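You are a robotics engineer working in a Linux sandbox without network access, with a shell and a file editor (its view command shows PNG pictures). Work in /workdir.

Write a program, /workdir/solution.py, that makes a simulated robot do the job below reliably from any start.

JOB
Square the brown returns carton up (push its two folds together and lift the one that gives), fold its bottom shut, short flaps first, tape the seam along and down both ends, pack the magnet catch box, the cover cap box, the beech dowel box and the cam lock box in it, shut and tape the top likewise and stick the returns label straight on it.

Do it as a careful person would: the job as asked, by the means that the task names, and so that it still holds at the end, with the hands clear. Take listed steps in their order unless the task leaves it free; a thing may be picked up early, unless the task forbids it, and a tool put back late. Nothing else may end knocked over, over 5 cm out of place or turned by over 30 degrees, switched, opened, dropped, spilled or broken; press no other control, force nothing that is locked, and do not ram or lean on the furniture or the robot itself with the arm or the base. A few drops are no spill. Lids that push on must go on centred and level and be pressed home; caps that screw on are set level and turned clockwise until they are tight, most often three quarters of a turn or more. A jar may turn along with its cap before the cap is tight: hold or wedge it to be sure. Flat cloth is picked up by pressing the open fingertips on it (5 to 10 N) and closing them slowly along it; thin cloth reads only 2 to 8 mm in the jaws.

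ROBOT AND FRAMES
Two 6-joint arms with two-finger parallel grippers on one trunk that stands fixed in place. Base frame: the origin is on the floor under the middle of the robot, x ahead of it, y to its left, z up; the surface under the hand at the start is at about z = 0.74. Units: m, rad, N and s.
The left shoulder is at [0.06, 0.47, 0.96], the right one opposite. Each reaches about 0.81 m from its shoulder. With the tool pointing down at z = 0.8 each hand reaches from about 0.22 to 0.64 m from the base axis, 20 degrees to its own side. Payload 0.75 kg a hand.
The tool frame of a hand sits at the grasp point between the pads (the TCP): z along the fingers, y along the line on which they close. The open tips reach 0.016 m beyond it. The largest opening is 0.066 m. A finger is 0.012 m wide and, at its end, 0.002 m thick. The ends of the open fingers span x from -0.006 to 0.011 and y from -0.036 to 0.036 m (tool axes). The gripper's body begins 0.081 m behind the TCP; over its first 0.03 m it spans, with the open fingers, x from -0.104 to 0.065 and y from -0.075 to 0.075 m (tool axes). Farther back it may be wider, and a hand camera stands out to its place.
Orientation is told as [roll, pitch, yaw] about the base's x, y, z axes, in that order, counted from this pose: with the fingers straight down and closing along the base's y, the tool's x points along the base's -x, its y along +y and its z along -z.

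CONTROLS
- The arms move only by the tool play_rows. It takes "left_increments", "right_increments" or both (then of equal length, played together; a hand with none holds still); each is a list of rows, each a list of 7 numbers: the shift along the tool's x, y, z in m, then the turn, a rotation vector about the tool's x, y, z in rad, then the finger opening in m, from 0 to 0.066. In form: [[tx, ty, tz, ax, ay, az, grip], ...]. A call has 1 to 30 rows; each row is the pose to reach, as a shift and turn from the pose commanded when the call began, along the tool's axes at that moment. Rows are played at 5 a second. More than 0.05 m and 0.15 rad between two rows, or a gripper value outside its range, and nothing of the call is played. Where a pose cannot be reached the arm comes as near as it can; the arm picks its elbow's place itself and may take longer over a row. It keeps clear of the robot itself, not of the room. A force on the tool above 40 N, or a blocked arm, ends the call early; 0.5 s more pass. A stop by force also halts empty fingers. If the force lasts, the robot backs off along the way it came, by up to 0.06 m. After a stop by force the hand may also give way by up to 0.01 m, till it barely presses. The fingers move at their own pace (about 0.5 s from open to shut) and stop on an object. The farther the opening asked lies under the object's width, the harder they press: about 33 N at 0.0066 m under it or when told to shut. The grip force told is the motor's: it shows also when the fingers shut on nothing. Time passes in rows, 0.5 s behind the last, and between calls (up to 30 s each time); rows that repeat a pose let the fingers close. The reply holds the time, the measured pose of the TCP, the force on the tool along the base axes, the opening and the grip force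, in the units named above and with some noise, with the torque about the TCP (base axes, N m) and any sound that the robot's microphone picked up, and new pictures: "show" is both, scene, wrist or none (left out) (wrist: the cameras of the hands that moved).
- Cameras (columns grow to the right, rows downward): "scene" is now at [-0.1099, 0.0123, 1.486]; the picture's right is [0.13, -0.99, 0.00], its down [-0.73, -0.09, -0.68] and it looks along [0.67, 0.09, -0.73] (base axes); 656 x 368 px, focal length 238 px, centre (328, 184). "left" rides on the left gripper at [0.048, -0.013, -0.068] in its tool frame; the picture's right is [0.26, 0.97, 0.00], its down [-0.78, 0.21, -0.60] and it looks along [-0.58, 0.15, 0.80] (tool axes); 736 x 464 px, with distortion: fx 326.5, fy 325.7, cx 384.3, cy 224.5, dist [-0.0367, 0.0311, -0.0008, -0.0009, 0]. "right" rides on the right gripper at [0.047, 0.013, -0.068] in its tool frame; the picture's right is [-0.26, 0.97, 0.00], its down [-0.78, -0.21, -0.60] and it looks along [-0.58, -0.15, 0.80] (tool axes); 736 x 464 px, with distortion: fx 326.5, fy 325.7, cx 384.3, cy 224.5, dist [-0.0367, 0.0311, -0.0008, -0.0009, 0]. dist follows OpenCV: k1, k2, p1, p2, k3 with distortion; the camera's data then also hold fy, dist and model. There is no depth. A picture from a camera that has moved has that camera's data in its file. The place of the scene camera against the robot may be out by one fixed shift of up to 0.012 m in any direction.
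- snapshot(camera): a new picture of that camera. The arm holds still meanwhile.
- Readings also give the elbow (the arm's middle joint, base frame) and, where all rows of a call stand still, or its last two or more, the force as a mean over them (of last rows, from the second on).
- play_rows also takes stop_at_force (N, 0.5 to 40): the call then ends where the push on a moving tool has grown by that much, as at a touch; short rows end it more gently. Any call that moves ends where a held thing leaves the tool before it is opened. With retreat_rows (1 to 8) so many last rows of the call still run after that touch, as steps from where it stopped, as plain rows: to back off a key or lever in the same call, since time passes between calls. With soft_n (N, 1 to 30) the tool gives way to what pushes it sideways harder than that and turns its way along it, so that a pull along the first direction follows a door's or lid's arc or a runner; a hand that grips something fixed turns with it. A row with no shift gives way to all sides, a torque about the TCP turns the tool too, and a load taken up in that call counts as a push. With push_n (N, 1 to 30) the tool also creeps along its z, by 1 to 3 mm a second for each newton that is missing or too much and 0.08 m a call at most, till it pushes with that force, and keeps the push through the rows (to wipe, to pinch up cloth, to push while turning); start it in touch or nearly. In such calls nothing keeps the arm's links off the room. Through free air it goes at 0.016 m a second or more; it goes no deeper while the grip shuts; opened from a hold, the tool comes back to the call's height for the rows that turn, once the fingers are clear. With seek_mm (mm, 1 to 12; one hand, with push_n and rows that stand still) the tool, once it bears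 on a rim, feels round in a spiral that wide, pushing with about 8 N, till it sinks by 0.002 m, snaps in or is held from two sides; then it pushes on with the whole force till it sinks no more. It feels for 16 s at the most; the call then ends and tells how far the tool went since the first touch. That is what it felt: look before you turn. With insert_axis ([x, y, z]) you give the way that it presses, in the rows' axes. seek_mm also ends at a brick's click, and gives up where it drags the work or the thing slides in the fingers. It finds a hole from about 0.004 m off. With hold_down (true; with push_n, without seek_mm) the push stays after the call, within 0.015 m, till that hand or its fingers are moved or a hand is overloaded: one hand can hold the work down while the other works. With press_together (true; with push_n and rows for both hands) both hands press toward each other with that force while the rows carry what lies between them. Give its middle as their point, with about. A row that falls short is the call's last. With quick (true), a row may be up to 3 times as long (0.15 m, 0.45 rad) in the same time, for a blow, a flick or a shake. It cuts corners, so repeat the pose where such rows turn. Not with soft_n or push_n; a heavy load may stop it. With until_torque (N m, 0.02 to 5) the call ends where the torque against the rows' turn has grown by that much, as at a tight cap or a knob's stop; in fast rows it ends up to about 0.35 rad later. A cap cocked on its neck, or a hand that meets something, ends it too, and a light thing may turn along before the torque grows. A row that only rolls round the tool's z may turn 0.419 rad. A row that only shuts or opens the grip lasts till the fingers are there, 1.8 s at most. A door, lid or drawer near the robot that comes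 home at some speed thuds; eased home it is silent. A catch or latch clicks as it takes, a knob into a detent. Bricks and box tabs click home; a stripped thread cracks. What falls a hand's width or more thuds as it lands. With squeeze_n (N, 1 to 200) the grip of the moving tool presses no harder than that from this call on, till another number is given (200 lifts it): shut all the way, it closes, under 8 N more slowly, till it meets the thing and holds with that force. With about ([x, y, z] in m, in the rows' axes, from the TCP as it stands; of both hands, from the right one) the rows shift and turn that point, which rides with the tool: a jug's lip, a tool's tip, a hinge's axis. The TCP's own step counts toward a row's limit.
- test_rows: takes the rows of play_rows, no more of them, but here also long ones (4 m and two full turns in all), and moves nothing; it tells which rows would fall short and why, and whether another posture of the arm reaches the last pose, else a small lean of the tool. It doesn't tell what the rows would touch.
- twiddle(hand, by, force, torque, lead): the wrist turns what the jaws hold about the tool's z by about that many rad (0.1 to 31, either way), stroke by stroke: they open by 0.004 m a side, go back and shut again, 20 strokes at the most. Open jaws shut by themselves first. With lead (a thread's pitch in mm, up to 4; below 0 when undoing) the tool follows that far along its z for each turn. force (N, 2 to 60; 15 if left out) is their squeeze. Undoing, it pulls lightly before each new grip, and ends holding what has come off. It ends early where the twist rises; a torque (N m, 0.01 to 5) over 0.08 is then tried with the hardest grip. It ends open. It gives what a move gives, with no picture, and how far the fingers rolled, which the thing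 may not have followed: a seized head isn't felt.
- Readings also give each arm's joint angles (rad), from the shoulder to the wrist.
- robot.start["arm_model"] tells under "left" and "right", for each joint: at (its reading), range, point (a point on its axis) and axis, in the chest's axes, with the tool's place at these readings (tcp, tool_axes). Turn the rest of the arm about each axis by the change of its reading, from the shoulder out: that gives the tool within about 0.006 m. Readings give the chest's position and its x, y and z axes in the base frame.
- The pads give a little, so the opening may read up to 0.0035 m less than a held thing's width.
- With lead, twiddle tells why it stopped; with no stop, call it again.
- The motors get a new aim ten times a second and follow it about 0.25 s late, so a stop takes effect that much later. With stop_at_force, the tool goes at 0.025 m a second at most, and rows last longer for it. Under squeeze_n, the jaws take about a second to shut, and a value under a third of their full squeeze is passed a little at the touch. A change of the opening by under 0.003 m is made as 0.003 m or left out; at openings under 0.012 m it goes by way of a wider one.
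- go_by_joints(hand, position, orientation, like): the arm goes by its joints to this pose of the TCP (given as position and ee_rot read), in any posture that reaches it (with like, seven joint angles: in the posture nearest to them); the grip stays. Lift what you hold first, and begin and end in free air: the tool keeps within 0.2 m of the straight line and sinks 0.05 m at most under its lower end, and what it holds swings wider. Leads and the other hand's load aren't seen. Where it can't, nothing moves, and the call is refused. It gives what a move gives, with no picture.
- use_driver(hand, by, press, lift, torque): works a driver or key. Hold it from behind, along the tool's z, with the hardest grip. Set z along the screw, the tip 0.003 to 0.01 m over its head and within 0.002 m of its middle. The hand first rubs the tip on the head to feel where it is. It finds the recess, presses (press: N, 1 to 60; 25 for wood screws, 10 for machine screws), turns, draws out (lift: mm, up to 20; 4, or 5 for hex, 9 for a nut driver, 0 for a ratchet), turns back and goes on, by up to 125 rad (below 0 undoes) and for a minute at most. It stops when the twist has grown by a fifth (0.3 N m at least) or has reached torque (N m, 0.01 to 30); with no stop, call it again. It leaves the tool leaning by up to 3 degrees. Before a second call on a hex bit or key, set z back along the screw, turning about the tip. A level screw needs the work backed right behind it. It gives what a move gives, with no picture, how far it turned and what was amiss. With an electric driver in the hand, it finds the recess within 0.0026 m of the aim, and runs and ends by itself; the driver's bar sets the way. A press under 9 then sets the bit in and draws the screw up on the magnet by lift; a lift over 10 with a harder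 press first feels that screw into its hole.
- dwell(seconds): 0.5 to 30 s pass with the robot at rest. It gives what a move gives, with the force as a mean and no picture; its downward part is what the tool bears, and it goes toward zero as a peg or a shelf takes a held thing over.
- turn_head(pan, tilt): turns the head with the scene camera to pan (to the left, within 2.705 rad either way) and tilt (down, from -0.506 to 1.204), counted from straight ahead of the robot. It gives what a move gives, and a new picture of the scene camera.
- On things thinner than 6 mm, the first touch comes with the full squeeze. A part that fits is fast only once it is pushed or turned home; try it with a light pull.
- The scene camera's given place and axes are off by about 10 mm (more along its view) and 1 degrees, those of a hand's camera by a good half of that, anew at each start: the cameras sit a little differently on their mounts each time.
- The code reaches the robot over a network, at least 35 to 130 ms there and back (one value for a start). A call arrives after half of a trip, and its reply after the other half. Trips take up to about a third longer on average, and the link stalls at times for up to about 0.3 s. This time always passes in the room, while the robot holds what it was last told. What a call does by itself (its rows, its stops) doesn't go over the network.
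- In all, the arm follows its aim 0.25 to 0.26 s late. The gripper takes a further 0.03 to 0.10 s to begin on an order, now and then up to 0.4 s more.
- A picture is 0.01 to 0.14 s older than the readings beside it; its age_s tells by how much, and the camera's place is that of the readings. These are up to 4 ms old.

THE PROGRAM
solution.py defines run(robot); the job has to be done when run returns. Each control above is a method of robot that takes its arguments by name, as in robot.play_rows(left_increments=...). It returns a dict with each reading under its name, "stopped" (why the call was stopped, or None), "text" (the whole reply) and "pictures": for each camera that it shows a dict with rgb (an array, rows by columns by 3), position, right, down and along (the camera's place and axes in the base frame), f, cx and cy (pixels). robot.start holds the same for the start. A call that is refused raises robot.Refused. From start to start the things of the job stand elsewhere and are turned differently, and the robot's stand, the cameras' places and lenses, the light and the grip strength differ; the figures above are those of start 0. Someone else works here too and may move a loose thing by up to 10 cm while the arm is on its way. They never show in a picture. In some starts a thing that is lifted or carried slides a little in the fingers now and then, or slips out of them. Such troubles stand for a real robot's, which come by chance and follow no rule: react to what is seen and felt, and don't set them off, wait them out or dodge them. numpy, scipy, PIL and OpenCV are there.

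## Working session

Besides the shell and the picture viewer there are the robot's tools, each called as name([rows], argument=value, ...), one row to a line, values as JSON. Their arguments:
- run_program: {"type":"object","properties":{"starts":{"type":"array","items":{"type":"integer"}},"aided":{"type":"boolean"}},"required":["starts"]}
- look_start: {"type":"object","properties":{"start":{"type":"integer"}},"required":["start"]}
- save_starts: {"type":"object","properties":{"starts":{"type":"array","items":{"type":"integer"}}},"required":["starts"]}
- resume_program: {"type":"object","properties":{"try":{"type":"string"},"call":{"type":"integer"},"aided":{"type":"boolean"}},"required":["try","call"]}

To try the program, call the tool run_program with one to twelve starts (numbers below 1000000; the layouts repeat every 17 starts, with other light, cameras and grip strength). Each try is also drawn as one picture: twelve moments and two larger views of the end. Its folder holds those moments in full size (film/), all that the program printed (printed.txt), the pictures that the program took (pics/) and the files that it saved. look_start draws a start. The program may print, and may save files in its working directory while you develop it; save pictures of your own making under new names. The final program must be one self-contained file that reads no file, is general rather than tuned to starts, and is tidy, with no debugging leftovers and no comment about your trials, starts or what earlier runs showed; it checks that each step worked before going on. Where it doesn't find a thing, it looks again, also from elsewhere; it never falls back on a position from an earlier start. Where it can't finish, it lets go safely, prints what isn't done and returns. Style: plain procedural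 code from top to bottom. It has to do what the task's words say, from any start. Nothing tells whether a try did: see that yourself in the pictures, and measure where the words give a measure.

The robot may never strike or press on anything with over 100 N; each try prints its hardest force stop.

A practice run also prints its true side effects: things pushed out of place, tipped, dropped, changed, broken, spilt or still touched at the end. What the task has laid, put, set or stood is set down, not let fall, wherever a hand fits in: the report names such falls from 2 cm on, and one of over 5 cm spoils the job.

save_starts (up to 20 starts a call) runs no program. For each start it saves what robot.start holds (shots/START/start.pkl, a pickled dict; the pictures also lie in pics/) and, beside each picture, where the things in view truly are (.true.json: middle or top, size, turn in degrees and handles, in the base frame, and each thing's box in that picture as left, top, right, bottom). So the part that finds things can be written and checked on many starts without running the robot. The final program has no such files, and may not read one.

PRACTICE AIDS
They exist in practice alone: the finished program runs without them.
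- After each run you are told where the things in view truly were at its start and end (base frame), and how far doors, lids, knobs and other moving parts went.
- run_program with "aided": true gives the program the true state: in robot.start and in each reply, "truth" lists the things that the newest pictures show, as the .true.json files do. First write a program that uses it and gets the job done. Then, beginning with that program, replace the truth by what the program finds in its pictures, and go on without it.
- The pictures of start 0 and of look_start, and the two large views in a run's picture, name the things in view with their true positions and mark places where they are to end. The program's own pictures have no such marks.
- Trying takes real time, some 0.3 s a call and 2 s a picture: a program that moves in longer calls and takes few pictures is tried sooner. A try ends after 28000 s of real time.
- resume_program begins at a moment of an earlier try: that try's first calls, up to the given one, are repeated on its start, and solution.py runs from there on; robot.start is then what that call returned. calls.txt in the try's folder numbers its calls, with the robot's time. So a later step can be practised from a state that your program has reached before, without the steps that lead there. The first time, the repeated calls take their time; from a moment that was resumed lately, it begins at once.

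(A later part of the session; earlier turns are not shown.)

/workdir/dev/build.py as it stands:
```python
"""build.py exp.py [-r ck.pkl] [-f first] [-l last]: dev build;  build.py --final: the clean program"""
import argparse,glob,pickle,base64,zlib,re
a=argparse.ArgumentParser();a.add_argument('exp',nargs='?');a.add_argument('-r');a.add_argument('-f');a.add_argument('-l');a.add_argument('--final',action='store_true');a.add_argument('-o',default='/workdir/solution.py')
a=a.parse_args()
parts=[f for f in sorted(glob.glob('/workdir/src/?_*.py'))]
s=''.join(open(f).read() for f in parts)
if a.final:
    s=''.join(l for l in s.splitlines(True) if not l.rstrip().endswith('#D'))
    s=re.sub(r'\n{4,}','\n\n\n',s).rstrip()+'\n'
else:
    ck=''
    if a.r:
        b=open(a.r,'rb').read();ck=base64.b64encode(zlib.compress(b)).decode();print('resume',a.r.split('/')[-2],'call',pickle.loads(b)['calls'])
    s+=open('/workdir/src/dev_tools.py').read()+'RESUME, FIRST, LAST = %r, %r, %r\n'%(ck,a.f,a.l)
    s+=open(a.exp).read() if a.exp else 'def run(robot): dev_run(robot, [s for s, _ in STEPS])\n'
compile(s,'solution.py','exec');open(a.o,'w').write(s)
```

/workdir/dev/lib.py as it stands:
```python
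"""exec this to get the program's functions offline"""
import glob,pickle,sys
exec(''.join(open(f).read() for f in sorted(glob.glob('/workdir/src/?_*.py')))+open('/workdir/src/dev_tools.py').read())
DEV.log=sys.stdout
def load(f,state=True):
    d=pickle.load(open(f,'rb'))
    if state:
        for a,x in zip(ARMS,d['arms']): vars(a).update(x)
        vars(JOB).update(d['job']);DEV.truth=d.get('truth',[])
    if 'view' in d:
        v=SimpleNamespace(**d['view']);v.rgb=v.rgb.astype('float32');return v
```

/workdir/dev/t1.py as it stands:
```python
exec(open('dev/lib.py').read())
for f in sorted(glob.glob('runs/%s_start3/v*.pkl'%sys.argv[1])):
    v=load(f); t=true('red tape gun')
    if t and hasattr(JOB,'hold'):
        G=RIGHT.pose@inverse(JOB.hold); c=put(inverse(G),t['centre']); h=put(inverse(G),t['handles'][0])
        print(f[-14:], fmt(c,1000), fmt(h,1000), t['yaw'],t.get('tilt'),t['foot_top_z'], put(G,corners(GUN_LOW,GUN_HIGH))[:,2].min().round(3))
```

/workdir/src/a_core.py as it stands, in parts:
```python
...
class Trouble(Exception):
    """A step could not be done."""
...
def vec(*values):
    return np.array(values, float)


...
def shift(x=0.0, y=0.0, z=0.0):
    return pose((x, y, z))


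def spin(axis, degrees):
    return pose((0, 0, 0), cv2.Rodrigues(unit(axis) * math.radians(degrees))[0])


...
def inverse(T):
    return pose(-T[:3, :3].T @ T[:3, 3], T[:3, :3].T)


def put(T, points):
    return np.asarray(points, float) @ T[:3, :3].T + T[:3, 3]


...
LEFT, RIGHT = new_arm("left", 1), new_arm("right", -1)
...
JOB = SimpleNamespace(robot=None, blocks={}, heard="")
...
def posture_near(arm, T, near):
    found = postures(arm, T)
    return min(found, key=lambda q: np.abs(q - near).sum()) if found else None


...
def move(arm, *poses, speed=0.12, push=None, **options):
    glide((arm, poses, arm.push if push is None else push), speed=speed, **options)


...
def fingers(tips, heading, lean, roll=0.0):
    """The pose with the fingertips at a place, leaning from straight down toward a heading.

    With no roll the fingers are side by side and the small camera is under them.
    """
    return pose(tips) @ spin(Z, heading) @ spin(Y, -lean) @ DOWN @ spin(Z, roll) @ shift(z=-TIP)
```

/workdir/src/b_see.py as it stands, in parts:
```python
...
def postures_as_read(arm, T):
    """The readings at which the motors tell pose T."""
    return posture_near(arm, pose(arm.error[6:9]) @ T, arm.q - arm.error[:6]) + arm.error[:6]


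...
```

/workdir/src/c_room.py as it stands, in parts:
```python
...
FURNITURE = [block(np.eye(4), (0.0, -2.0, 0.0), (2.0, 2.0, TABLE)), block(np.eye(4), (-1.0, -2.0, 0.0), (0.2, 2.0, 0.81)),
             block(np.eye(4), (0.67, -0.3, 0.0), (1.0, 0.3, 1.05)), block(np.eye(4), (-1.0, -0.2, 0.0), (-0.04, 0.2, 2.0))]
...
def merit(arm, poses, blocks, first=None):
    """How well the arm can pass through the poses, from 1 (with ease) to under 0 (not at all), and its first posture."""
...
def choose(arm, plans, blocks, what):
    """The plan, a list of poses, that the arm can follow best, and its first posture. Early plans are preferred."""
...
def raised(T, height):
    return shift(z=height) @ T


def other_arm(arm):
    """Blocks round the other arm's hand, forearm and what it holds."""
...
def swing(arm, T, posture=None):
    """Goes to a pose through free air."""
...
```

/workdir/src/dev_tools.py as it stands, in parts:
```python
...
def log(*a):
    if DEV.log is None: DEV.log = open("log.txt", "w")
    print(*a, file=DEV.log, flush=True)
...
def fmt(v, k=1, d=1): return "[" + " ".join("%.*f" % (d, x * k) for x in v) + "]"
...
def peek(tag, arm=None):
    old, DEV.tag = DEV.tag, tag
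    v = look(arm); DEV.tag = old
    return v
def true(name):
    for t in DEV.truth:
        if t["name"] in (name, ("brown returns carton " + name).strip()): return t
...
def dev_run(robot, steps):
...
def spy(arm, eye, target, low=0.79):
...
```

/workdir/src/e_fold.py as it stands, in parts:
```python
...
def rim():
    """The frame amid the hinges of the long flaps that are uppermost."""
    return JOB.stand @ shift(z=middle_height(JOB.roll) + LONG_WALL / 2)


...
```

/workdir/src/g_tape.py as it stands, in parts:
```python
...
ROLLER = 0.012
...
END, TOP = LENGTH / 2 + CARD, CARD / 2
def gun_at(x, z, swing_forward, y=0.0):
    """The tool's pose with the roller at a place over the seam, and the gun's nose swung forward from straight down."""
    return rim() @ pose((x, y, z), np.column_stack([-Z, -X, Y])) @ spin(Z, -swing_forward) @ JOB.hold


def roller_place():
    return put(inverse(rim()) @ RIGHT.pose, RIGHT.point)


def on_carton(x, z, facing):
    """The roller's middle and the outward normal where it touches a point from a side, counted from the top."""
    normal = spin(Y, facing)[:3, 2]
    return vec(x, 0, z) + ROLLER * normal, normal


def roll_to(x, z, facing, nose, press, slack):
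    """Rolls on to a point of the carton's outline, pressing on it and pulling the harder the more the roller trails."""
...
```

```bash
cd /workdir; dev/lg 049 take_gun 135 | grep -v "^    [0-9]\|None heard"; python3 dev/t1.py 049
```

```text
== take_gun call 178 t=0 real 0
8 0.07061577251607298 [-0.05551606  0.2357068   2.0767601   0.00416098  0.87196808  2.97986051]
0.0228
0.0228
  v001r_low t=297 
  v002r_up t=301 
  v003s_up t=301 K[0.389 -0.053 0.867] x[-0.70 0.72 -0.00] z[0.00 -0.00 -1.00] phi=88.1 bb=90 fb=90 lb=93
{'name': 'red tape gun', 'centre': [0.441, -0.466, 1.013], 'size': [0.307, 0.125, 0.058], 'yaw': 7.0, 'tilt': 4, 'foot_top_z': [0.972, 
1.0 [ 0.35409564  0.07092992  1.97753023 -0.67893119 -0.67056395  0.80798806]
    route 2 0.002 [0.118 0.032]
    refused [ 0.4  0.1  2.  -0.7 -0.7  0.8]
    refused [ 0.4  0.1  2.  -0.7 -0.7  0.8]
  v004s_near t=311 K[0.389 -0.053 0.867] x[-0.70 0.72 -0.00] z[0.00 -0.00 -1.00] phi=88.1 bb=90 fb=90 lb=93
  v005r_near t=311 
== wall_a call 203 t=311 real 50
  R 1 [-116.7 -0.8 -50.5] a=15.3 w21.6 e5 14 
  R up [-117.2 -0.0 -40.1] a=15.4 w21.6 e5 19 
  R 2 [-117.0 0.0 -50.9] a=15.0 w21.6 e5 30 
  R up [-116.1 1.2 -40.4] a=15.0 w21.6 e5 36 
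  R 3 [-116.0 -0.2 -48.7] a=15.2 w21.6 e5 45 
  R up [-114.2 2.4 -38.1] a=15.3 w21.6 e5 40 
  R 4 [-113.9 0.3 -48.7] a=15.4 w21.6 e5 47 
  R up [-113.1 1.1 -36.3] a=15.8 w21.6 e5 48  rip
  v006s_stuck t=326 K[0.388 -0.053 0.867] x[-0.70 0.72 -0.01] z[0.00 -0.00 -1.00] phi=88.1 bb=90 fb=90 lb=93
== end call 219 t=326 real 77
/v001r_low.pkl [-139.7 48.8 0.0] [-234.4 42.9 0.0] 1.0 0 [0.74, 0.798] 0.74
3/v002r_up.pkl [-139.9 52.3 -3.3] [-233.2 37.2 4.2] 7.0 4 [0.972, 1.055] 0.986
3/v003s_up.pkl [-139.9 52.3 -3.3] [-233.2 37.2 5.2] 7.0 4 [0.972, 1.055] 0.986
v004s_near.pkl [-138.9 55.7 -2.4] [-232.7 40.7 4.6] 113.0 94 [0.835, 1.163] 0.84
v005r_near.pkl [-138.9 55.7 -2.4] [-232.7 40.7 4.6] 113.0 94 [0.835, 1.163] 0.84
006s_stuck.pkl [-139.3 57.4 -2.7] [-231.8 39.4 4.9] 120.0 94 [0.833, 1.165] 0.837
```

```bash
cd /workdir
python3 - <<'E'
s=open('src/g_tape.py').read()
s=s[:s.index("def on_carton")]+'''def roll_to(x, z, nose, press, ahead, slack):
    """Rolls on to a place, pressing on the carton, and pulling the harder the more the roller trails."""
    tape = JOB.tape
    for _ in range(5):
        goal = vec(x, 0, z) + tape.offset
        push = rim()[:3, :3] @ (press + tape.pull * ahead + tape.aside * Y)
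        move(RIGHT, gun_at(goal[0], goal[2], nose), push=push, speed=0.04)
        off = roller_place() - goal
        log("  R", fmt(goal - tape.offset, 1000, 0), "off", fmt(off, 1000), "pull %.1f aside %.1f" % (tape.pull, tape.aside), "w%.1f" % (RIGHT.width * 1000), "e5 %.0f" % (1000 * (postures_as_read(RIGHT, RIGHT.sent) - RIGHT.q)[5]), JOB.heard[-4:]); JOB.heard = ""  #D
        tape.pull = np.clip(tape.pull - 300 * (off @ ahead), -2, 8)
        tape.aside = np.clip(tape.aside - 250 * off[1], -5, 5)
        if off @ ahead > -slack:
            return off
    raise Trouble("the tape gun is stuck")
'''
open('src/g_tape.py','w').write(s)
E
cat > dev/z4.py <<'E'
def true_hold():
    peek("s"); t = true("red tape gun")
    if not t: return log("no gun")
    G = RIGHT.pose @ inverse(JOB.hold); d = put(inverse(G), t["centre"]) - put(inverse(G), t["handles"][0])
    droop = math.degrees(math.atan2(-d[2], d[0])); log("droop", droop)
    JOB.hold = shift(-0.182) @ spin(Y, -droop) @ shift(0.182) @ JOB.hold; RIGHT.point = inverse(JOB.hold)[:3, 3]
def corner_a():
    JOB.hold = shift(-0.182) @ spin(Y, -4) @ shift(0.182) @ JOB.hold; RIGHT.point = inverse(JOB.hold)[:3, 3]
    JOB.tape = SimpleNamespace(offset=0.007 * X, pull=2.0, aside=0.0)
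    a, top = -END - ROLLER, TOP + ROLLER
    roll_to(a, -0.018, 13, 4.3 * X, Z, 0.008)
    roll_to(a, -0.002, 10, 4 * X, Z, 0.003); peek("edge")
    roll_to(a + 0.002, 0.008, 10, 3 * X, Z, 0.003)
    roll_to(a + 0.008, top, 10, 2 * X, Z, 0.002)
    JOB.tape.pull = 2.0
    roll_to(a + 0.018, top, 8, -3 * Z, X, 0.005)
    for x in (-0.088, -0.065, -0.04): roll_to(x, top, 5, -7 * Z, X, 0.006)
    peek("top")
def top():
    top = TOP + ROLLER
    move(LEFT, *[LEFT.goal] * 2, push=0 * Z); move(LEFT, shift(0, 0.06, 0.06) @ LEFT.goal, speed=0.05); peek("s")
    spy(LEFT, put(rim(), (0.10, -0.19, 0.07)), put(rim(), (0.04, 0, 0))); peek("side", LEFT)
    for x in (-0.015, 0.01, 0.035, 0.06, 0.08, 0.095): roll_to(x, top, 0, -7 * Z, X, 0.005)
    peek("side", LEFT); peek("s")
def run(robot): dev_run(robot, [calibrate, corner_a, top])
E
python3 dev/build.py dev/z4.py -r runs/049_start3/ck_end.pkl -f corner_a
```

```text
resume 049_start3 call 219
```

resume_program(try="049_start3", call=219, aided=true)

```text
start 3: the program ran to its end; ended at 341 s after 15 calls; force stops 0; side effects: returns back bottom is still touched; returns front bottom is still touched; returns gun is still touched; picture: runs/050_start3/film.png
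truly, at the start (base frame, m): brown returns carton middle [0.41, 0.005, 0.742], turned -90.0 degrees; magnet catch box middle [0.447, 0.315, 0.767], turned 159.0 degrees; brown returns carton inside top [0.365, 0.005, 0.818], turned -90.0 degrees; cover cap box middle [0.35, 0.353, 0.767], turned 159.0 degrees; beech dowel box middle [0.412, 0.225, 0.767], turned 159.0 degrees; cam lock box middle [0.315, 0.263, 0.767], turned 159.0 degrees; returns label middle [0.514, -0.335, 0.815], turned -90.0 degrees; returns board middle [0.381, 0.289, 0.744], turned 159.0 degrees; brown returns carton back bottom flap middle [0.321, -0.145, 0.751], turned to 0.0 degrees (shut 90.0, open 0.0); brown returns carton front bottom flap middle [0.321, 0.005, 0.742], turned to 0.0 degrees (shut 90.0, open 0.0); brown returns carton back wall middle [0.41, -0.145, 0.751], turned to 178.0 degrees (shut 90.0, open 0.0); brown returns carton left bottom flap middle [0.325, 0.035, 0.748], turned to 0.0 degrees (shut 90.0, open 0.0); brown returns carton left wall middle [0.41, 0.035, 0.748], turned to 2.0 degrees (shut 90.0, open 0.0); brown returns carton back top flap middle [0.499, -0.145, 0.751], turned to 0.0 degrees (shut 90.0, open 0.0); brown returns carton front top flap middle [0.499, 0.005, 0.742], turned to 0.0 degrees (shut 90.0, open 0.0); brown returns carton left top flap middle [0.495, 0.035, 0.748], turned to 0.0 degrees (shut 90.0, open 0.0)
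truly, at the end (base frame, m): brown returns carton middle [0.331, -0.104, 0.866], turned -46.0 degrees; magnet catch box middle [0.447, 0.315, 0.767], turned 159.0 degrees; cover cap box middle [0.35, 0.353, 0.767], turned 159.0 degrees; beech dowel box middle [0.412, 0.225, 0.767], turned 159.0 degrees; cam lock box middle [0.315, 0.263, 0.767], turned 159.0 degrees; returns label middle [0.514, -0.335, 0.815], turned -90.0 degrees; brown returns carton left bottom flap middle [0.339, -0.004, 0.911], turned to 93.0 degrees (shut 90.0, open 0.0); red tape gun middle [0.472, -0.137, 1.074], turned -44.0 degrees; brown returns carton left wall middle [0.313, 0.024, 0.866], turned to 88.2 degrees (shut 90.0, open 0.0); brown returns carton front bottom flap middle [0.359, -0.078, 0.917], turned to 90.4 degrees (shut 90.0, open 0.0); brown returns carton back bottom flap middle [0.417, -0.027, 0.917], turned to 90.5 degrees (shut 90.0, open 0.0); brown returns carton back wall middle [0.445, 0.0, 0.866], turned to 91.8 degrees (shut 90.0, open 0.0); brown returns carton left top flap middle [0.314, 0.024, 0.781], turned to 0.0 degrees (shut 90.0, open 0.0); brown returns carton front top flap middle [0.332, -0.104, 0.778], turned to 1.5 degrees (shut 90.0, open 0.0); returns board middle [0.381, 0.289, 0.744], turned 159.0 degrees; label feeder middle [0.54, -0.335, 0.777], turned -90.0 degrees
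truly, parts that move: brown returns carton back bottom flap turns from 90 (shut) to 0 (open) degrees: 0 at the start, 0 to 90.5 on the way, 90.5 at the end; brown returns carton front bottom flap turns from 90 (shut) to 0 (open) degrees: 0 at the start, 0 to 90.4 on the way, 90.4 at the end; brown returns carton back wall turns from 90 (shut) to 0 (open) degrees: 178 at the start, 91.8 to 178 on the way, 91.8 at the end; brown returns carton left bottom flap turns from 90 (shut) to 0 (open) degrees: 0 at the start, 0 to 93 on the way, 93 at the end; brown returns carton left wall turns from 90 (shut) to 0 (open) degrees: 2 at the start, 2 to 88.2 on the way, 88.2 at the end; brown returns carton back top flap turns from 90 (shut) to 0 (open) degrees: 0 at the start, 0 to 0 on the way, 0 at the end; brown returns carton front top flap turns from 90 (shut) to 0 (open) degrees: 0 at the start, 0 to 1.6 on the way, 1.5 at the end; brown returns carton left top flap turns from 90 (shut) to 0 (open) degrees: 0 at the start, 0 to 0 on the way, 0 at the end
Traceback (most recent call last):
  File "solution.py", line 1006, in dev_run
    s()
    ~^^
  File "solution.py", line 1049, in corner_a
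    for x in (-0.088, -0.065, -0.04): roll_to(x, top, 5, -7 * Z, X, 0.006)
                                      ~~~~~~~^^^^^^^^^^^^^^^^^^^^^^^^^^^^^
  File "solution.py", line 916, in roll_to
    raise Trouble("the tape gun is stuck")
<run_path>.Trouble: the tape gun is stuck
```

```bash
cd /workdir; dev/lg 050 corner_a 135 | grep -v "^    [0-9]\|None heard"; python3 dev/t1.py 050; ls runs/050_start3/*.pkl
```

```text
== corner_a call 219 t=0 real 0
  R [-121 0 -18] off [1.7 -1.7 1.2] pull 2.0 aside 0.0 w21.8 e5 66 
  R [-121 0 -2] off [4.4 0.4 -0.0] pull 1.6 aside 0.4 w21.8 e5 40  rip
  v001s_edge t=328 K[0.388 -0.052 0.867] x[-0.70 0.72 -0.01] z[0.01 -0.01 -1.00] phi=88.1 bb=90 fb=90 lb=93 rb=94
  R [-119 0 8] off [2.5 0.7 -2.4] pull 1.7 aside 0.3 w21.8 e5 44 
  R [-113 0 14] off [5.0 -2.7 5.7] pull 2.4 aside 0.2 w21.8 e5 26 
  R [-103 0 14] off [-8.0 1.8 -0.5] pull 2.0 aside 0.8 w21.8 e5 18  rip
  R [-103 0 14] off [-7.6 1.8 0.3] pull 4.4 aside 0.4 w22.0 e5 55 
  R [-103 0 14] off [-1.0 1.1 1.9] pull 6.7 aside -0.1 w22.4 e5 73 
  R [-88 0 14] off [2.5 1.7 3.9] pull 7.0 aside -0.3 w23.8 e5 56 
  R [-65 0 14] off [-5.0 0.6 1.7] pull 6.3 aside -0.8 w25.6 e5 65 
  R [-40 0 14] off [-10.4 0.3 -1.0] pull 7.8 aside -0.9 w28.0 e5 109 
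  R [-40 0 14] off [-9.3 0.6 -1.4] pull 8.0 aside -1.0 w28.0 e5 117 
  R [-40 0 14] off [-9.5 1.4 -2.6] pull 8.0 aside -1.1 w28.0 e5 117 
  R [-40 0 14] off [-8.3 1.8 -3.0] pull 8.0 aside -1.5 w28.0 e5 115 
  R [-40 0 14] off [-8.3 1.8 -2.0] pull 8.0 aside -1.9 w28.0 e5 115 
Traceback (most recent call last):
  File "solution.py", line 1006, in dev_run
    s()
    ~^^
  File "solution.py", line 1049, in corner_a
    for x in (-0.088, -0.065, -0.04): roll_to(x, top, 5, -7 * Z, X, 0.006)
                                      ~~~~~~~^^^^^^^^^^^^^^^^^^^^^^^^^^^^^
  File "solution.py", line 916, in roll_to
    raise Trouble("the tape gun is stuck")
<run_path>.Trouble: the tape gun is stuck

v001s_edge.pkl [-136.6 58.2 -0.1] [-229.5 38.3 1.0] 132.0 90 [0.875, 1.2] 0.879
runs/050_start3/ck_corner_a.pkl
runs/050_start3/rows.pkl
runs/050_start3/v001s_edge.pkl
```

```bash
cd /workdir; python3 - <<'E'
s=open('dev/z4.py').read()
i=s.index("    roll_to(a + 0.002"); j=s.index("def top")
s=s[:i]+'''    roll_to(a + 0.002, 0.010, 15, 3.5 * X, Z, 0.003)
    roll_to(a + 0.008, top + 0.006, 20, 2.5 * X, Z, 0.002); peek("over")
    JOB.tape.pull = 2.0; JOB.tape.offset = 0.003 * X
    roll_to(-0.095, top + 0.008, 20, 0 * Z, X, 0.005); peek("over")
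    off = roll_to(-0.092, top + 0.003, 20, -7 * Z, X, 0.006)
    JOB.tape.offset[2] = off[2] + 0.003
    for x in (-0.07, -0.045): roll_to(x, top, 15, -7 * Z, X, 0.006)
    peek("top")
'''+s[j:].replace("top, 0, -7","top, 10, -7").replace("roll_to(a, -0.002, 10","roll_to(a, -0.002, 13")
open('dev/z4.py','w').write(s)
E
python3 dev/build.py dev/z4.py -r runs/049_start3/ck_end.pkl -f corner_a
```

```text
resume 049_start3 call 219
```

resume_program(try="049_start3", call=219, aided=true)

```text
start 3: the program ran to its end; ended at 350 s after 26 calls; force stops 0; side effects: returns gun is still touched; picture: runs/051_start3/film.png
truly, at the start (base frame, m): brown returns carton middle [0.41, 0.005, 0.742], turned -90.0 degrees; magnet catch box middle [0.447, 0.315, 0.767], turned 159.0 degrees; brown returns carton inside top [0.365, 0.005, 0.818], turned -90.0 degrees; cover cap box middle [0.35, 0.353, 0.767], turned 159.0 degrees; beech dowel box middle [0.412, 0.225, 0.767], turned 159.0 degrees; cam lock box middle [0.315, 0.263, 0.767], turned 159.0 degrees; returns label middle [0.514, -0.335, 0.815], turned -90.0 degrees; returns board middle [0.381, 0.289, 0.744], turned 159.0 degrees; brown returns carton back bottom flap middle [0.321, -0.145, 0.751], turned to 0.0 degrees (shut 90.0, open 0.0); brown returns carton front bottom flap middle [0.321, 0.005, 0.742], turned to 0.0 degrees (shut 90.0, open 0.0); brown returns carton back wall middle [0.41, -0.145, 0.751], turned to 178.0 degrees (shut 90.0, open 0.0); brown returns carton left bottom flap middle [0.325, 0.035, 0.748], turned to 0.0 degrees (shut 90.0, open 0.0); brown returns carton left wall middle [0.41, 0.035, 0.748], turned to 2.0 degrees (shut 90.0, open 0.0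); brown returns carton back top flap middle [0.499, -0.145, 0.751], turned to 0.0 degrees (shut 90.0, open 0.0); brown returns carton front top flap middle [0.499, 0.005, 0.742], turned to 0.0 degrees (shut 90.0, open 0.0); brown returns carton left top flap middle [0.495, 0.035, 0.748], turned to 0.0 degrees (shut 90.0, open 0.0)
truly, at the end (base frame, m): brown returns carton middle [0.319, -0.09, 0.88], turned -46.0 degrees; magnet catch box middle [0.447, 0.315, 0.767], turned 159.0 degrees; brown returns carton inside top [0.37, -0.032, 0.924], turned -46.0 degrees; cover cap box middle [0.35, 0.353, 0.767], turned 159.0 degrees; beech dowel box middle [0.412, 0.225, 0.767], turned 159.0 degrees; cam lock box middle [0.315, 0.263, 0.767], turned 159.0 degrees; returns label middle [0.514, -0.335, 0.815], turned -90.0 degrees; red tape gun middle [0.372, -0.032, 1.043], turned 135.0 degrees; brown returns carton back bottom flap middle [0.4, -0.008, 0.93], turned to 90.5 degrees (shut 90.0, open 0.0); brown returns carton back wall middle [0.432, 0.013, 0.88], turned to 91.9 degrees (shut 90.0, open 0.0); brown returns carton left bottom flap middle [0.323, 0.014, 0.914], turned to 93.0 degrees (shut 90.0, open 0.0); brown returns carton left wall middle [0.302, 0.037, 0.864], turned to 88.1 degrees (shut 90.0, open 0.0); brown returns carton front bottom flap middle [0.341, -0.058, 0.93], turned to 90.4 degrees (shut 90.0, open 0.0); brown returns carton back top flap middle [0.441, 0.003, 0.792], turned to 0.9 degrees (shut 90.0, open 0.0); brown returns carton left top flap middle [0.31, 0.028, 0.78], turned to 0.0 degrees (shut 90.0, open 0.0); brown returns carton front top flap middle [0.328, -0.099, 0.792], turned to 1.3 degrees (shut 90.0, open 0.0)
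truly, parts that move: brown returns carton back bottom flap turns from 90 (shut) to 0 (open) degrees: 0 at the start, 0 to 90.5 on the way, 90.5 at the end; brown returns carton front bottom flap turns from 90 (shut) to 0 (open) degrees: 0 at the start, 0 to 90.4 on the way, 90.4 at the end; brown returns carton back wall turns from 90 (shut) to 0 (open) degrees: 178 at the start, 91.9 to 178 on the way, 91.9 at the end; brown returns carton left bottom flap turns from 90 (shut) to 0 (open) degrees: 0 at the start, 0 to 93 on the way, 93 at the end; brown returns carton left wall turns from 90 (shut) to 0 (open) degrees: 2 at the start, 2 to 88.1 on the way, 88.1 at the end; brown returns carton back top flap turns from 90 (shut) to 0 (open) degrees: 0 at the start, 0 to 0.9 on the way, 0.9 at the end; brown returns carton front top flap turns from 90 (shut) to 0 (open) degrees: 0 at the start, 0 to 1.4 on the way, 1.3 at the end; brown returns carton left top flap turns from 90 (shut) to 0 (open) degrees: 0 at the start, 0 to 0 on the way, 0 at the end
```

```bash
cd /workdir; dev/lg 051 corner_a 125 | grep -v "^    [0-9]\|None heard"; python3 dev/t1.py 051; python3 dev/mont.py runs/051_start3/v*l_*.pkl -c 2
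```

```text
== corner_a call 219 t=0 real 0
  R [-121 0 -18] off [1.7 -1.7 1.2] pull 2.0 aside 0.0 w21.8 e5 66 
  R [-121 0 -2] off [4.4 0.4 -0.0] pull 1.6 aside 0.4 w21.8 e5 40  rip
  v001s_edge t=328 K[0.388 -0.052 0.867] x[-0.70 0.72 -0.01] z[0.01 -0.01 -1.00] phi=88.1 bb=90 fb=90 lb=93
  R [-119 0 10] off [7.5 -1.6 6.9] pull 1.7 aside 0.3 w21.8 e5 21 
  R [-113 0 20] off [10.5 0.9 2.2] pull -0.4 aside 0.7 w21.6 e5 8 
  v002s_over t=331 K[0.388 -0.052 0.867] x[-0.70 0.72 -0.01] z[0.01 -0.01 -1.00] phi=88.1 bb=90 fb=90 lb=93
  R [-95 0 22] off [9.7 0.9 -0.1] pull 2.0 aside 0.5 w21.6 e5 -14 
  v003s_over t=332 K[0.388 -0.053 0.867] x[-0.70 0.72 -0.01] z[0.01 -0.00 -1.00] phi=88.1 bb=90 fb=90 lb=93
  R [-92 0 17] off [-4.0 -0.1 -7.8] pull -0.9 aside 0.3 w22.8 e5 -58  rip
  R [-70 0 14] off [-1.2 1.9 -2.3] pull 0.3 aside 0.3 w22.8 e5 -59  rip
  R [-45 0 14] off [1.1 2.9 -1.9] pull 0.6 aside -0.2 w23.0 e5 -64  rip
  v004s_top t=336 K[0.389 -0.053 0.866] x[-0.70 0.72 -0.00] z[0.00 -0.00 -1.00] phi=88.1 bb=90 fb=90 lb=93
== top call 231 t=336 real 19
  v005s_s t=339 K[0.389 -0.053 0.866] x[-0.70 0.72 0.00] z[-0.00 0.00 -1.00] phi=88.1 bb=90 fb=90 lb=93
    route 2 0.0 [0.063 0.029]
  v006l_side t=342 
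  R [-15 0 14] off [-0.1 2.9 -1.9] pull 0.3 aside -0.9 w23.0 e5 -60  rip
  R [10 0 14] off [0.9 3.1 -1.8] pull 0.3 aside -1.6 w23.0 e5 -58  rip
  R [35 0 14] off [-0.7 -0.7 -1.3] pull 0.1 aside -2.4 w23.0 e5 -68  rip
  R [60 0 14] off [1.3 -0.8 -2.1] pull 0.3 aside -2.2 w23.0 e5 -75  rip
  R [80 0 14] off [0.5 -1.6 -2.2] pull -0.1 aside -2.0 w23.2 e5 -70  rip
  R [95 0 14] off [4.6 1.2 -7.0] pull -0.3 aside -1.6 w23.6 e5 -83 
  v007l_side t=350 
  v008s_s t=350 K[0.376 -0.039 0.880] x[-0.69 0.71 -0.15] z[0.10 -0.11 -0.99] phi=88.1 bb=90 fb=90 lb=93
== end call 245 t=350 real 47
v001s_edge.pkl [-136.6 58.2 -0.1] [-229.5 38.3 1.0] 132.0 90 [0.875, 1.2] 0.879
v002s_over.pkl [-136.6 57.3 -0.4] [-230.7 39.6 1.4] 133.0 90 [0.88, 1.211] 0.884
v003s_over.pkl [-137.0 57.3 -0.6] [-230.3 39.7 0.6] 134.0 90 [0.878, 1.21] 0.883
/v004s_top.pkl [-135.0 50.8 -0.9] [-230.4 46.2 0.4] 134.0 90 [0.874, 1.206] 0.88
t3/v005s_s.pkl [-135.4 51.0 -0.6] [-231.1 47.1 0.1] 134.0 90 [0.874, 1.206] 0.88
v006l_side.pkl [-136.9 51.5 -0.9] [-232.1 46.0 0.1] 134.0 90 [0.874, 1.206] 0.878
v007l_side.pkl [-136.5 49.1 -1.9] [-231.2 47.8 0.2] 135.0 90 [0.877, 1.209] 0.883
t3/v008s_s.pkl [-136.5 49.1 -1.9] [-231.2 47.8 0.2] 135.0 90 [0.877, 1.208] 0.883
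```

View /workdir/dev/v.png

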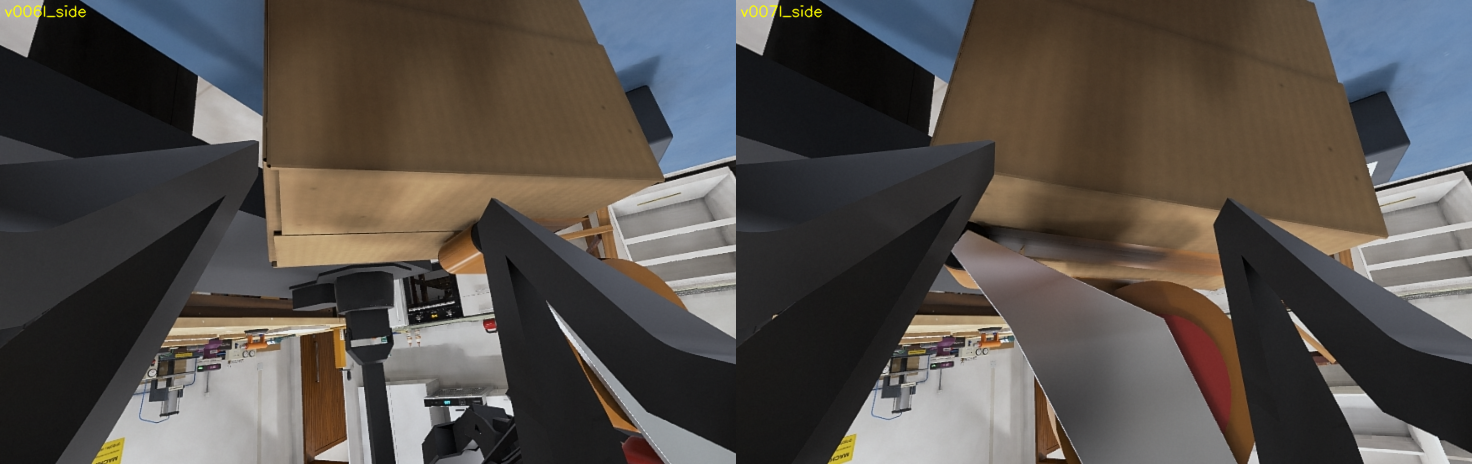

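```bash
cd /workdir
cat > dev/z5.py <<'E'
def top():
    top = TOP + ROLLER; JOB.tape.offset = vec(0.003, 0, 0.003); JOB.tape.pull = 0.5
    move(LEFT, *[LEFT.goal] * 2, push=0 * Z); move(LEFT, raised(LEFT.goal, 0.03), speed=0.05); move(LEFT, shift(0.04, 0.1, 0.06) @ LEFT.goal); 
    for x in (-0.02, 0.01, 0.04, 0.07): roll_to(x, top, -10, -6 * Z, X, 0.008)
    roll_to(0.085, top, -25, -5 * Z, X, 0.008); roll_to(0.09, top, -45, -4 * Z, X, 0.008)
    peek("s"); R = rim()
    opts = [[R @ fingers((x, -0.048, z), 180, lean, roll) for z in (0.04, 0.003)] for x in (0.0, 0.02) for lean in (5, 10) for roll in (90, -90)]
    blocks = FURNITURE + other_arm(LEFT)
    for o in opts: log(round(merit(LEFT, o, blocks)[0], 2), round(merit(LEFT, o, FURNITURE)[0], 2))
    plan, q = choose(LEFT, opts, FURNITURE, "hold")
    swing(LEFT, plan[0], q); move(LEFT, plan[1], speed=0.04); move(LEFT, *[plan[1]] * 3, push=-12 * Z); peek("held"); peek("held", LEFT)
def wall_b():
    top, b = TOP + ROLLER, END + ROLLER
    roll_to(0.102, top, -55, -4 * Z, X, 0.008)
    roll_to(0.114, top - 0.003, -60, vec(-1.5, 0, -3), X, 0.008); peek("b")
    JOB.tape.pull = 0.5
    roll_to(b, 0.0, -60, vec(-3, 0, 0), -Z, 0.008)
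    for z in (-0.015, -0.03, -0.048): roll_to(b, z, -62, vec(-4, 0, 0), -Z, 0.006)
    peek("b"); peek("b", LEFT)
def cut():
    b = END + ROLLER
    for a in (-52, -44, -38, -32, -26, -20):
        roll_to(b, -0.048, a, vec(-3, 0, 0), -Z, 0.02); peek("c%d" % -a)
    move(RIGHT, gun_at(b + 0.02, -0.048, -30), push=0 * Z, speed=0.03); peek("off")
    move(RIGHT, gun_at(b + 0.05, -0.03, -30), speed=0.03); peek("off"); peek("off", LEFT)
def run(robot): dev_run(robot, [calibrate, top, wall_b, cut])
E
cat > dev/t2.py <<'E'
exec(open('dev/lib.py').read())
load('runs/051_start3/ck_top.pkl'); R=rim()
for k in ((0.09,0.014,-45),(0.121,-0.048,-62),(0.121,-0.048,-20)):
  RIGHT.q=posture_near(RIGHT,gun_at(*k),RIGHT.q); blocks=FURNITURE+other_arm(LEFT)
  for x in (0,0.02):
    for hd in (180,150):
      print(k,x,hd,[(round(merit(LEFT,o,blocks)[0],1),round(merit(LEFT,o,FURNITURE)[0],1)) for o in [[R @ fingers((x, -0.048, z), hd, lean, roll) for z in (0.04, 0.003)] for lean in (5, 10) for roll in (0,180)]])
E
python3 dev/t2.py | sed 's/np.float64//g'
```

```text
(0.09, 0.014, -45) 0 180 [(-inf, -inf), (-inf, -inf), (-inf, -inf), (-inf, -inf)]
(0.09, 0.014, -45) 0 150 [(-inf, -inf), (-inf, -inf), (-inf, -inf), (-inf, -inf)]
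(0.09, 0.014, -45) 0.02 180 [(-inf, -inf), (-inf, -inf), ((-0.8), (1.0)), ((-0.8), (0.2))]
(0.09, 0.014, -45) 0.02 150 [(-inf, -inf), (-inf, -inf), ((-1.4), (0.9)), ((-1.4), (0.9))]
(0.121, -0.048, -62) 0 180 [(-inf, -inf), (-inf, -inf), (-inf, -inf), (-inf, -inf)]
(0.121, -0.048, -62) 0 150 [(-inf, -inf), (-inf, -inf), (-inf, -inf), (-inf, -inf)]
(0.121, -0.048, -62) 0.02 180 [(-inf, -inf), (-inf, -inf), ((-0.2), (1.0)), ((-0.1), (0.2))]
(0.121, -0.048, -62) 0.02 150 [(-inf, -inf), (-inf, -inf), ((0.6), (0.9)), ((0.6), (0.9))]
(0.121, -0.048, -20) 0 180 [(-inf, -inf), (-inf, -inf), (-inf, -inf), (-inf, -inf)]
(0.121, -0.048, -20) 0 150 [(-inf, -inf), (-inf, -inf), (-inf, -inf), (-inf, -inf)]
(0.121, -0.048, -20) 0.02 180 [(-inf, -inf), (-inf, -inf), ((-0.8), (1.0)), ((-0.8), (0.2))]
(0.121, -0.048, -20) 0.02 150 [(-inf, -inf), (-inf, -inf), ((-1.4), (0.9)), ((-1.4), (0.9))]
```

```bash
cd /workdir; python3 - <<'E'
s=open('dev/z5.py').read()
i=s.index("    for x in (-0.02"); j=s.index("def wall_b")
s=s[:i]+'''    R = rim()
    opts = [[R @ fingers((0.05, -0.057, z), 110, 27, 180) for z in (0.04, 0.005)]]
    plan, q = choose(LEFT, opts, FURNITURE, "hold")
    swing(LEFT, plan[0], q); move(LEFT, plan[1], speed=0.04); move(LEFT, *[plan[1]] * 3, push=-14 * Z); peek("held")
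    for x in (-0.02, 0.01, 0.04, 0.07): roll_to(x, top, -10, -6 * Z, X, 0.008)
    roll_to(0.09, top, -20, -5 * Z, X, 0.008); roll_to(0.095, top, -42, -4 * Z, X, 0.008); peek("held"); peek("held", LEFT)
'''+s[j:]
open('dev/z5.py','w').write(s)
E
cat > dev/t2.py <<'E'
exec(open('dev/lib.py').read())
load('runs/051_start3/ck_top.pkl'); R=rim()
o=[R @ fingers((0.05, -0.057, z), 110, 27, 180) for z in (0.04, 0.005)]
print(merit(LEFT,o,FURNITURE))
for k in ((0,0.014,-10),(0.09,0.014,-45),(0.121,-0.048,-62),(0.121,-0.048,-20)):
  RIGHT.q=posture_near(RIGHT,gun_at(*k),RIGHT.q); print(merit(LEFT,o,other_arm(LEFT))[0])
E
python3 dev/t2.py; python3 dev/build.py dev/z5.py -r runs/051_start3/ck_top.pkl
```

```text
(1.0, array([0.76074191, 0.60127888, 1.05518635, 0.46891588, 1.31584116,
       1.83324946]))
0.25646288746846235
-0.35980211239643106
0.6758156371163704
-0.3992274963769414
resume 051_start3 call 231
```

resume_program(try="051_start3", call=231, aided=true)

```text
start 3: the program ran to its end; ended at 375 s after 33 calls; force stops 0; side effects: returns back bottom is still touched; returns gun is still touched; picture: runs/052_start3/film.png
truly, at the start (base frame, m): brown returns carton middle [0.41, 0.005, 0.742], turned -90.0 degrees; magnet catch box middle [0.447, 0.315, 0.767], turned 159.0 degrees; brown returns carton inside top [0.365, 0.005, 0.818], turned -90.0 degrees; cover cap box middle [0.35, 0.353, 0.767], turned 159.0 degrees; beech dowel box middle [0.412, 0.225, 0.767], turned 159.0 degrees; cam lock box middle [0.315, 0.263, 0.767], turned 159.0 degrees; returns label middle [0.514, -0.335, 0.815], turned -90.0 degrees; returns board middle [0.381, 0.289, 0.744], turned 159.0 degrees; brown returns carton back bottom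 flap middle [0.321, -0.145, 0.751], turned to 0.0 degrees (shut 90.0, open 0.0); brown returns carton front bottom flap middle [0.321, 0.005, 0.742], turned to 0.0 degrees (shut 90.0, open 0.0); brown returns carton back wall middle [0.41, -0.145, 0.751], turned to 178.0 degrees (shut 90.0, open 0.0); brown returns carton left bottom flap middle [0.325, 0.035, 0.748], turned to 0.0 degrees (shut 90.0, open 0.0); brown returns carton left wall middle [0.41, 0.035, 0.748], turned to 2.0 degrees (shut 90.0, open 0.0); brown returns carton back top flap middle [0.499, -0.145, 0.751], turned to 0.0 degrees (shut 90.0, open 0.0); brown returns carton front top flap middle [0.499, 0.005, 0.742], turned to 0.0 degrees (shut 90.0, open 0.0); brown returns carton left top flap middle [0.495, 0.035, 0.748], turned to 0.0 degrees (shut 90.0, open 0.0)
truly, at the end (base frame, m): brown returns carton middle [0.331, -0.108, 0.866], turned -46.0 degrees; magnet catch box middle [0.447, 0.315, 0.767], turned 159.0 degrees; brown returns carton inside top [0.386, -0.054, 0.911], turned -46.0 degrees; cover cap box middle [0.35, 0.353, 0.767], turned 159.0 degrees; beech dowel box middle [0.412, 0.225, 0.767], turned 159.0 degrees; cam lock box middle [0.315, 0.263, 0.767], turned 159.0 degrees; returns label middle [0.514, -0.335, 0.815], turned -90.0 degrees; brown returns carton back bottom flap middle [0.417, -0.03, 0.917], turned to 90.5 degrees (shut 90.0, open 0.0); red tape gun middle [0.24, 0.089, 1.042], turned -42.0 degrees; brown returns carton left bottom flap middle [0.339, -0.007, 0.911], turned to 93.0 degrees (shut 90.0, open 0.0); brown returns carton back wall middle [0.444, -0.004, 0.866], turned to 91.8 degrees (shut 90.0, open 0.0); brown returns carton left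 wall middle [0.313, 0.021, 0.866], turned to 88.2 degrees (shut 90.0, open 0.0); brown returns carton front bottom flap middle [0.358, -0.081, 0.917], turned to 90.4 degrees (shut 90.0, open 0.0); brown returns carton left top flap middle [0.313, 0.021, 0.781], turned to 0.0 degrees (shut 90.0, open 0.0); brown returns carton front top flap middle [0.333, -0.106, 0.778], turned to 3.2 degrees (shut 90.0, open 0.0); returns board middle [0.381, 0.289, 0.744], turned 159.0 degrees
truly, parts that move: brown returns carton back bottom flap turns from 90 (shut) to 0 (open) degrees: 0 at the start, 0 to 90.5 on the way, 90.5 at the end; brown returns carton front bottom flap turns from 90 (shut) to 0 (open) degrees: 0 at the start, 0 to 90.4 on the way, 90.4 at the end; brown returns carton back wall turns from 90 (shut) to 0 (open) degrees: 178 at the start, 91.8 to 178 on the way, 91.8 at the end; brown returns carton left bottom flap turns from 90 (shut) to 0 (open) degrees: 0 at the start, 0 to 93 on the way, 93 at the end; brown returns carton left wall turns from 90 (shut) to 0 (open) degrees: 2 at the start, 2 to 88.2 on the way, 88.2 at the end; brown returns carton back top flap turns from 90 (shut) to 0 (open) degrees: 0 at the start, 0 to 0 on the way, 0 at the end; brown returns carton front top flap turns from 90 (shut) to 0 (open) degrees: 0 at the start, 0 to 3.2 on the way, 3.2 at the end; brown returns carton left top flap turns from 90 (shut) to 0 (open) degrees: 0 at the start, 0 to 0 on the way, 0 at the end
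Traceback (most recent call last):
  File "solution.py", line 1006, in dev_run
    s()
    ~^^
  File "solution.py", line 1053, in cut
    roll_to(b, -0.048, a, vec(-3, 0, 0), -Z, 0.02); peek("c%d" % -a)
    ~~~~~~~^^^^^^^^^^^^^^^^^^^^^^^^^^^^^^^^^^^^^^^
  File "solution.py", line 916, in roll_to
    raise Trouble("the tape gun is stuck")
<run_path>.Trouble: the tape gun is stuck
```

```bash
cd /workdir; dev/lg 052 top 125 | grep -v "^    [0-9]\|None heard: rip$"; ls runs/052_start3/v*.pkl | xargs -n1 basename | tr '\n' ' '
```

```text
== top call 231 t=0 real 0
   choose left hold 1.0
  v001s_held t=347 K[0.389 -0.053 0.866] x[-0.70 0.72 -0.00] z[0.00 -0.00 -1.00] phi=88.1 bb=90 fb=90 ft=2 lb=93
  R [-20 0 14] off [-0.2 0.8 -2.6] pull 0.5 aside -0.9 w23.0 e5 -24  rip
  R [10 0 14] off [-1.1 0.7 -1.3] pull 0.6 aside -1.1 w22.8 e5 -17  rip
  R [40 0 14] off [-1.1 -0.7 -1.4] pull 0.9 aside -1.3 w21.6 e5 7  rip
  R [70 0 14] off [0.2 -1.7 -1.0] pull 1.2 aside -1.1 w21.6 e5 -2  rip
  R [90 0 14] off [1.0 -0.9 -1.2] pull 1.1 aside -0.6 w21.6 e5 17  rip
  R [95 0 14] off [1.2 1.6 -1.9] pull 0.8 aside -0.4 w21.6 e5 13 
  v002s_held t=359 K[0.388 -0.054 0.866] x[-0.70 0.71 -0.00] z[0.00 -0.00 -1.00] phi=88.1 bb=90 fb=90 ft=3 lb=93
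  v003l_held t=359 
== wall_b call 246 t=359 real 44
  R [102 0 14] off [1.1 -0.1 -4.0] pull 0.5 aside -0.8 w21.6 e5 21 
  R [114 0 11] off [1.7 1.6 -7.3] pull 0.1 aside -0.8 w21.6 e5 -12 
  v004s_b t=362 K[0.388 -0.054 0.866] x[-0.70 0.71 0.00] z[0.00 0.00 -1.00] phi=88.1 bb=90 fb=90 ft=3 lb=93
  R [121 0 0] off [-5.4 -1.0 3.4] pull 0.5 aside -1.1 w21.6 e5 -23 
  R [121 0 -15] off [-5.2 -3.2 18.6] pull 1.5 aside -0.9 w21.6 e5 18 
  R [121 0 -15] off [2.6 -2.0 6.6] pull 7.1 aside -0.1 w22.6 e5 58 
  R [121 0 -15] off [4.0 -1.6 2.9] pull 8.0 aside 0.4 w22.6 e5 62 
  R [121 0 -30] off [11.4 0.7 3.1] pull 8.0 aside 0.8 w24.0 e5 74 
  R [121 0 -48] off [16.5 1.0 4.3] pull 8.0 aside 0.6 w25.6 e5 88 
  v005s_b t=368 K[0.388 -0.055 0.866] x[-0.70 0.71 -0.00] z[0.00 -0.00 -1.00] phi=88.1 bb=90 fb=90 ft=3 lb=93
  v006l_b t=368 
== cut call 257 t=368 real 60
  R [121 0 -48] off [25.0 2.0 11.2] pull 8.0 aside 0.4 w25.8 e5 50 
  v007s_c52 t=370 K[0.388 -0.056 0.866] x[-0.70 0.72 -0.00] z[0.00 -0.00 -1.00] phi=88.2 bb=90 fb=90 ft=3 lb=93
  R [121 0 -48] off [21.9 -1.6 24.1] pull 8.0 aside -0.1 w24.8 e5 43 
  R [121 0 -48] off [21.8 -1.1 23.2] pull 8.0 aside 0.2 w24.6 e5 40 
  R [121 0 -48] off [20.7 -1.7 23.4] pull 8.0 aside 0.5 w24.6 e5 40 
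  R [121 0 -48] off [21.1 -1.8 24.2] pull 8.0 aside 0.9 w24.6 e5 38 
  R [121 0 -48] off [20.4 -1.4 23.8] pull 8.0 aside 1.4 w24.6 e5 38 
Traceback (most recent call last):
  File "solution.py", line 1006, in dev_run
    s()
    ~^^
  File "solution.py", line 1053, in cut
    roll_to(b, -0.048, a, vec(-3, 0, 0), -Z, 0.02); peek("c%d" % -a)
    ~~~~~~~^^^^^^^^^^^^^^^^^^^^^^^^^^^^^^^^^^^^^^^
  File "solution.py", line 916, in roll_to
    raise Trouble("the tape gun is stuck")
<run_path>.Trouble: the tape gun is stuck

v001s_held.pkl v002s_held.pkl v003l_held.pkl v004s_b.pkl v005s_b.pkl v006l_b.pkl v007s_c52.pkl 
```

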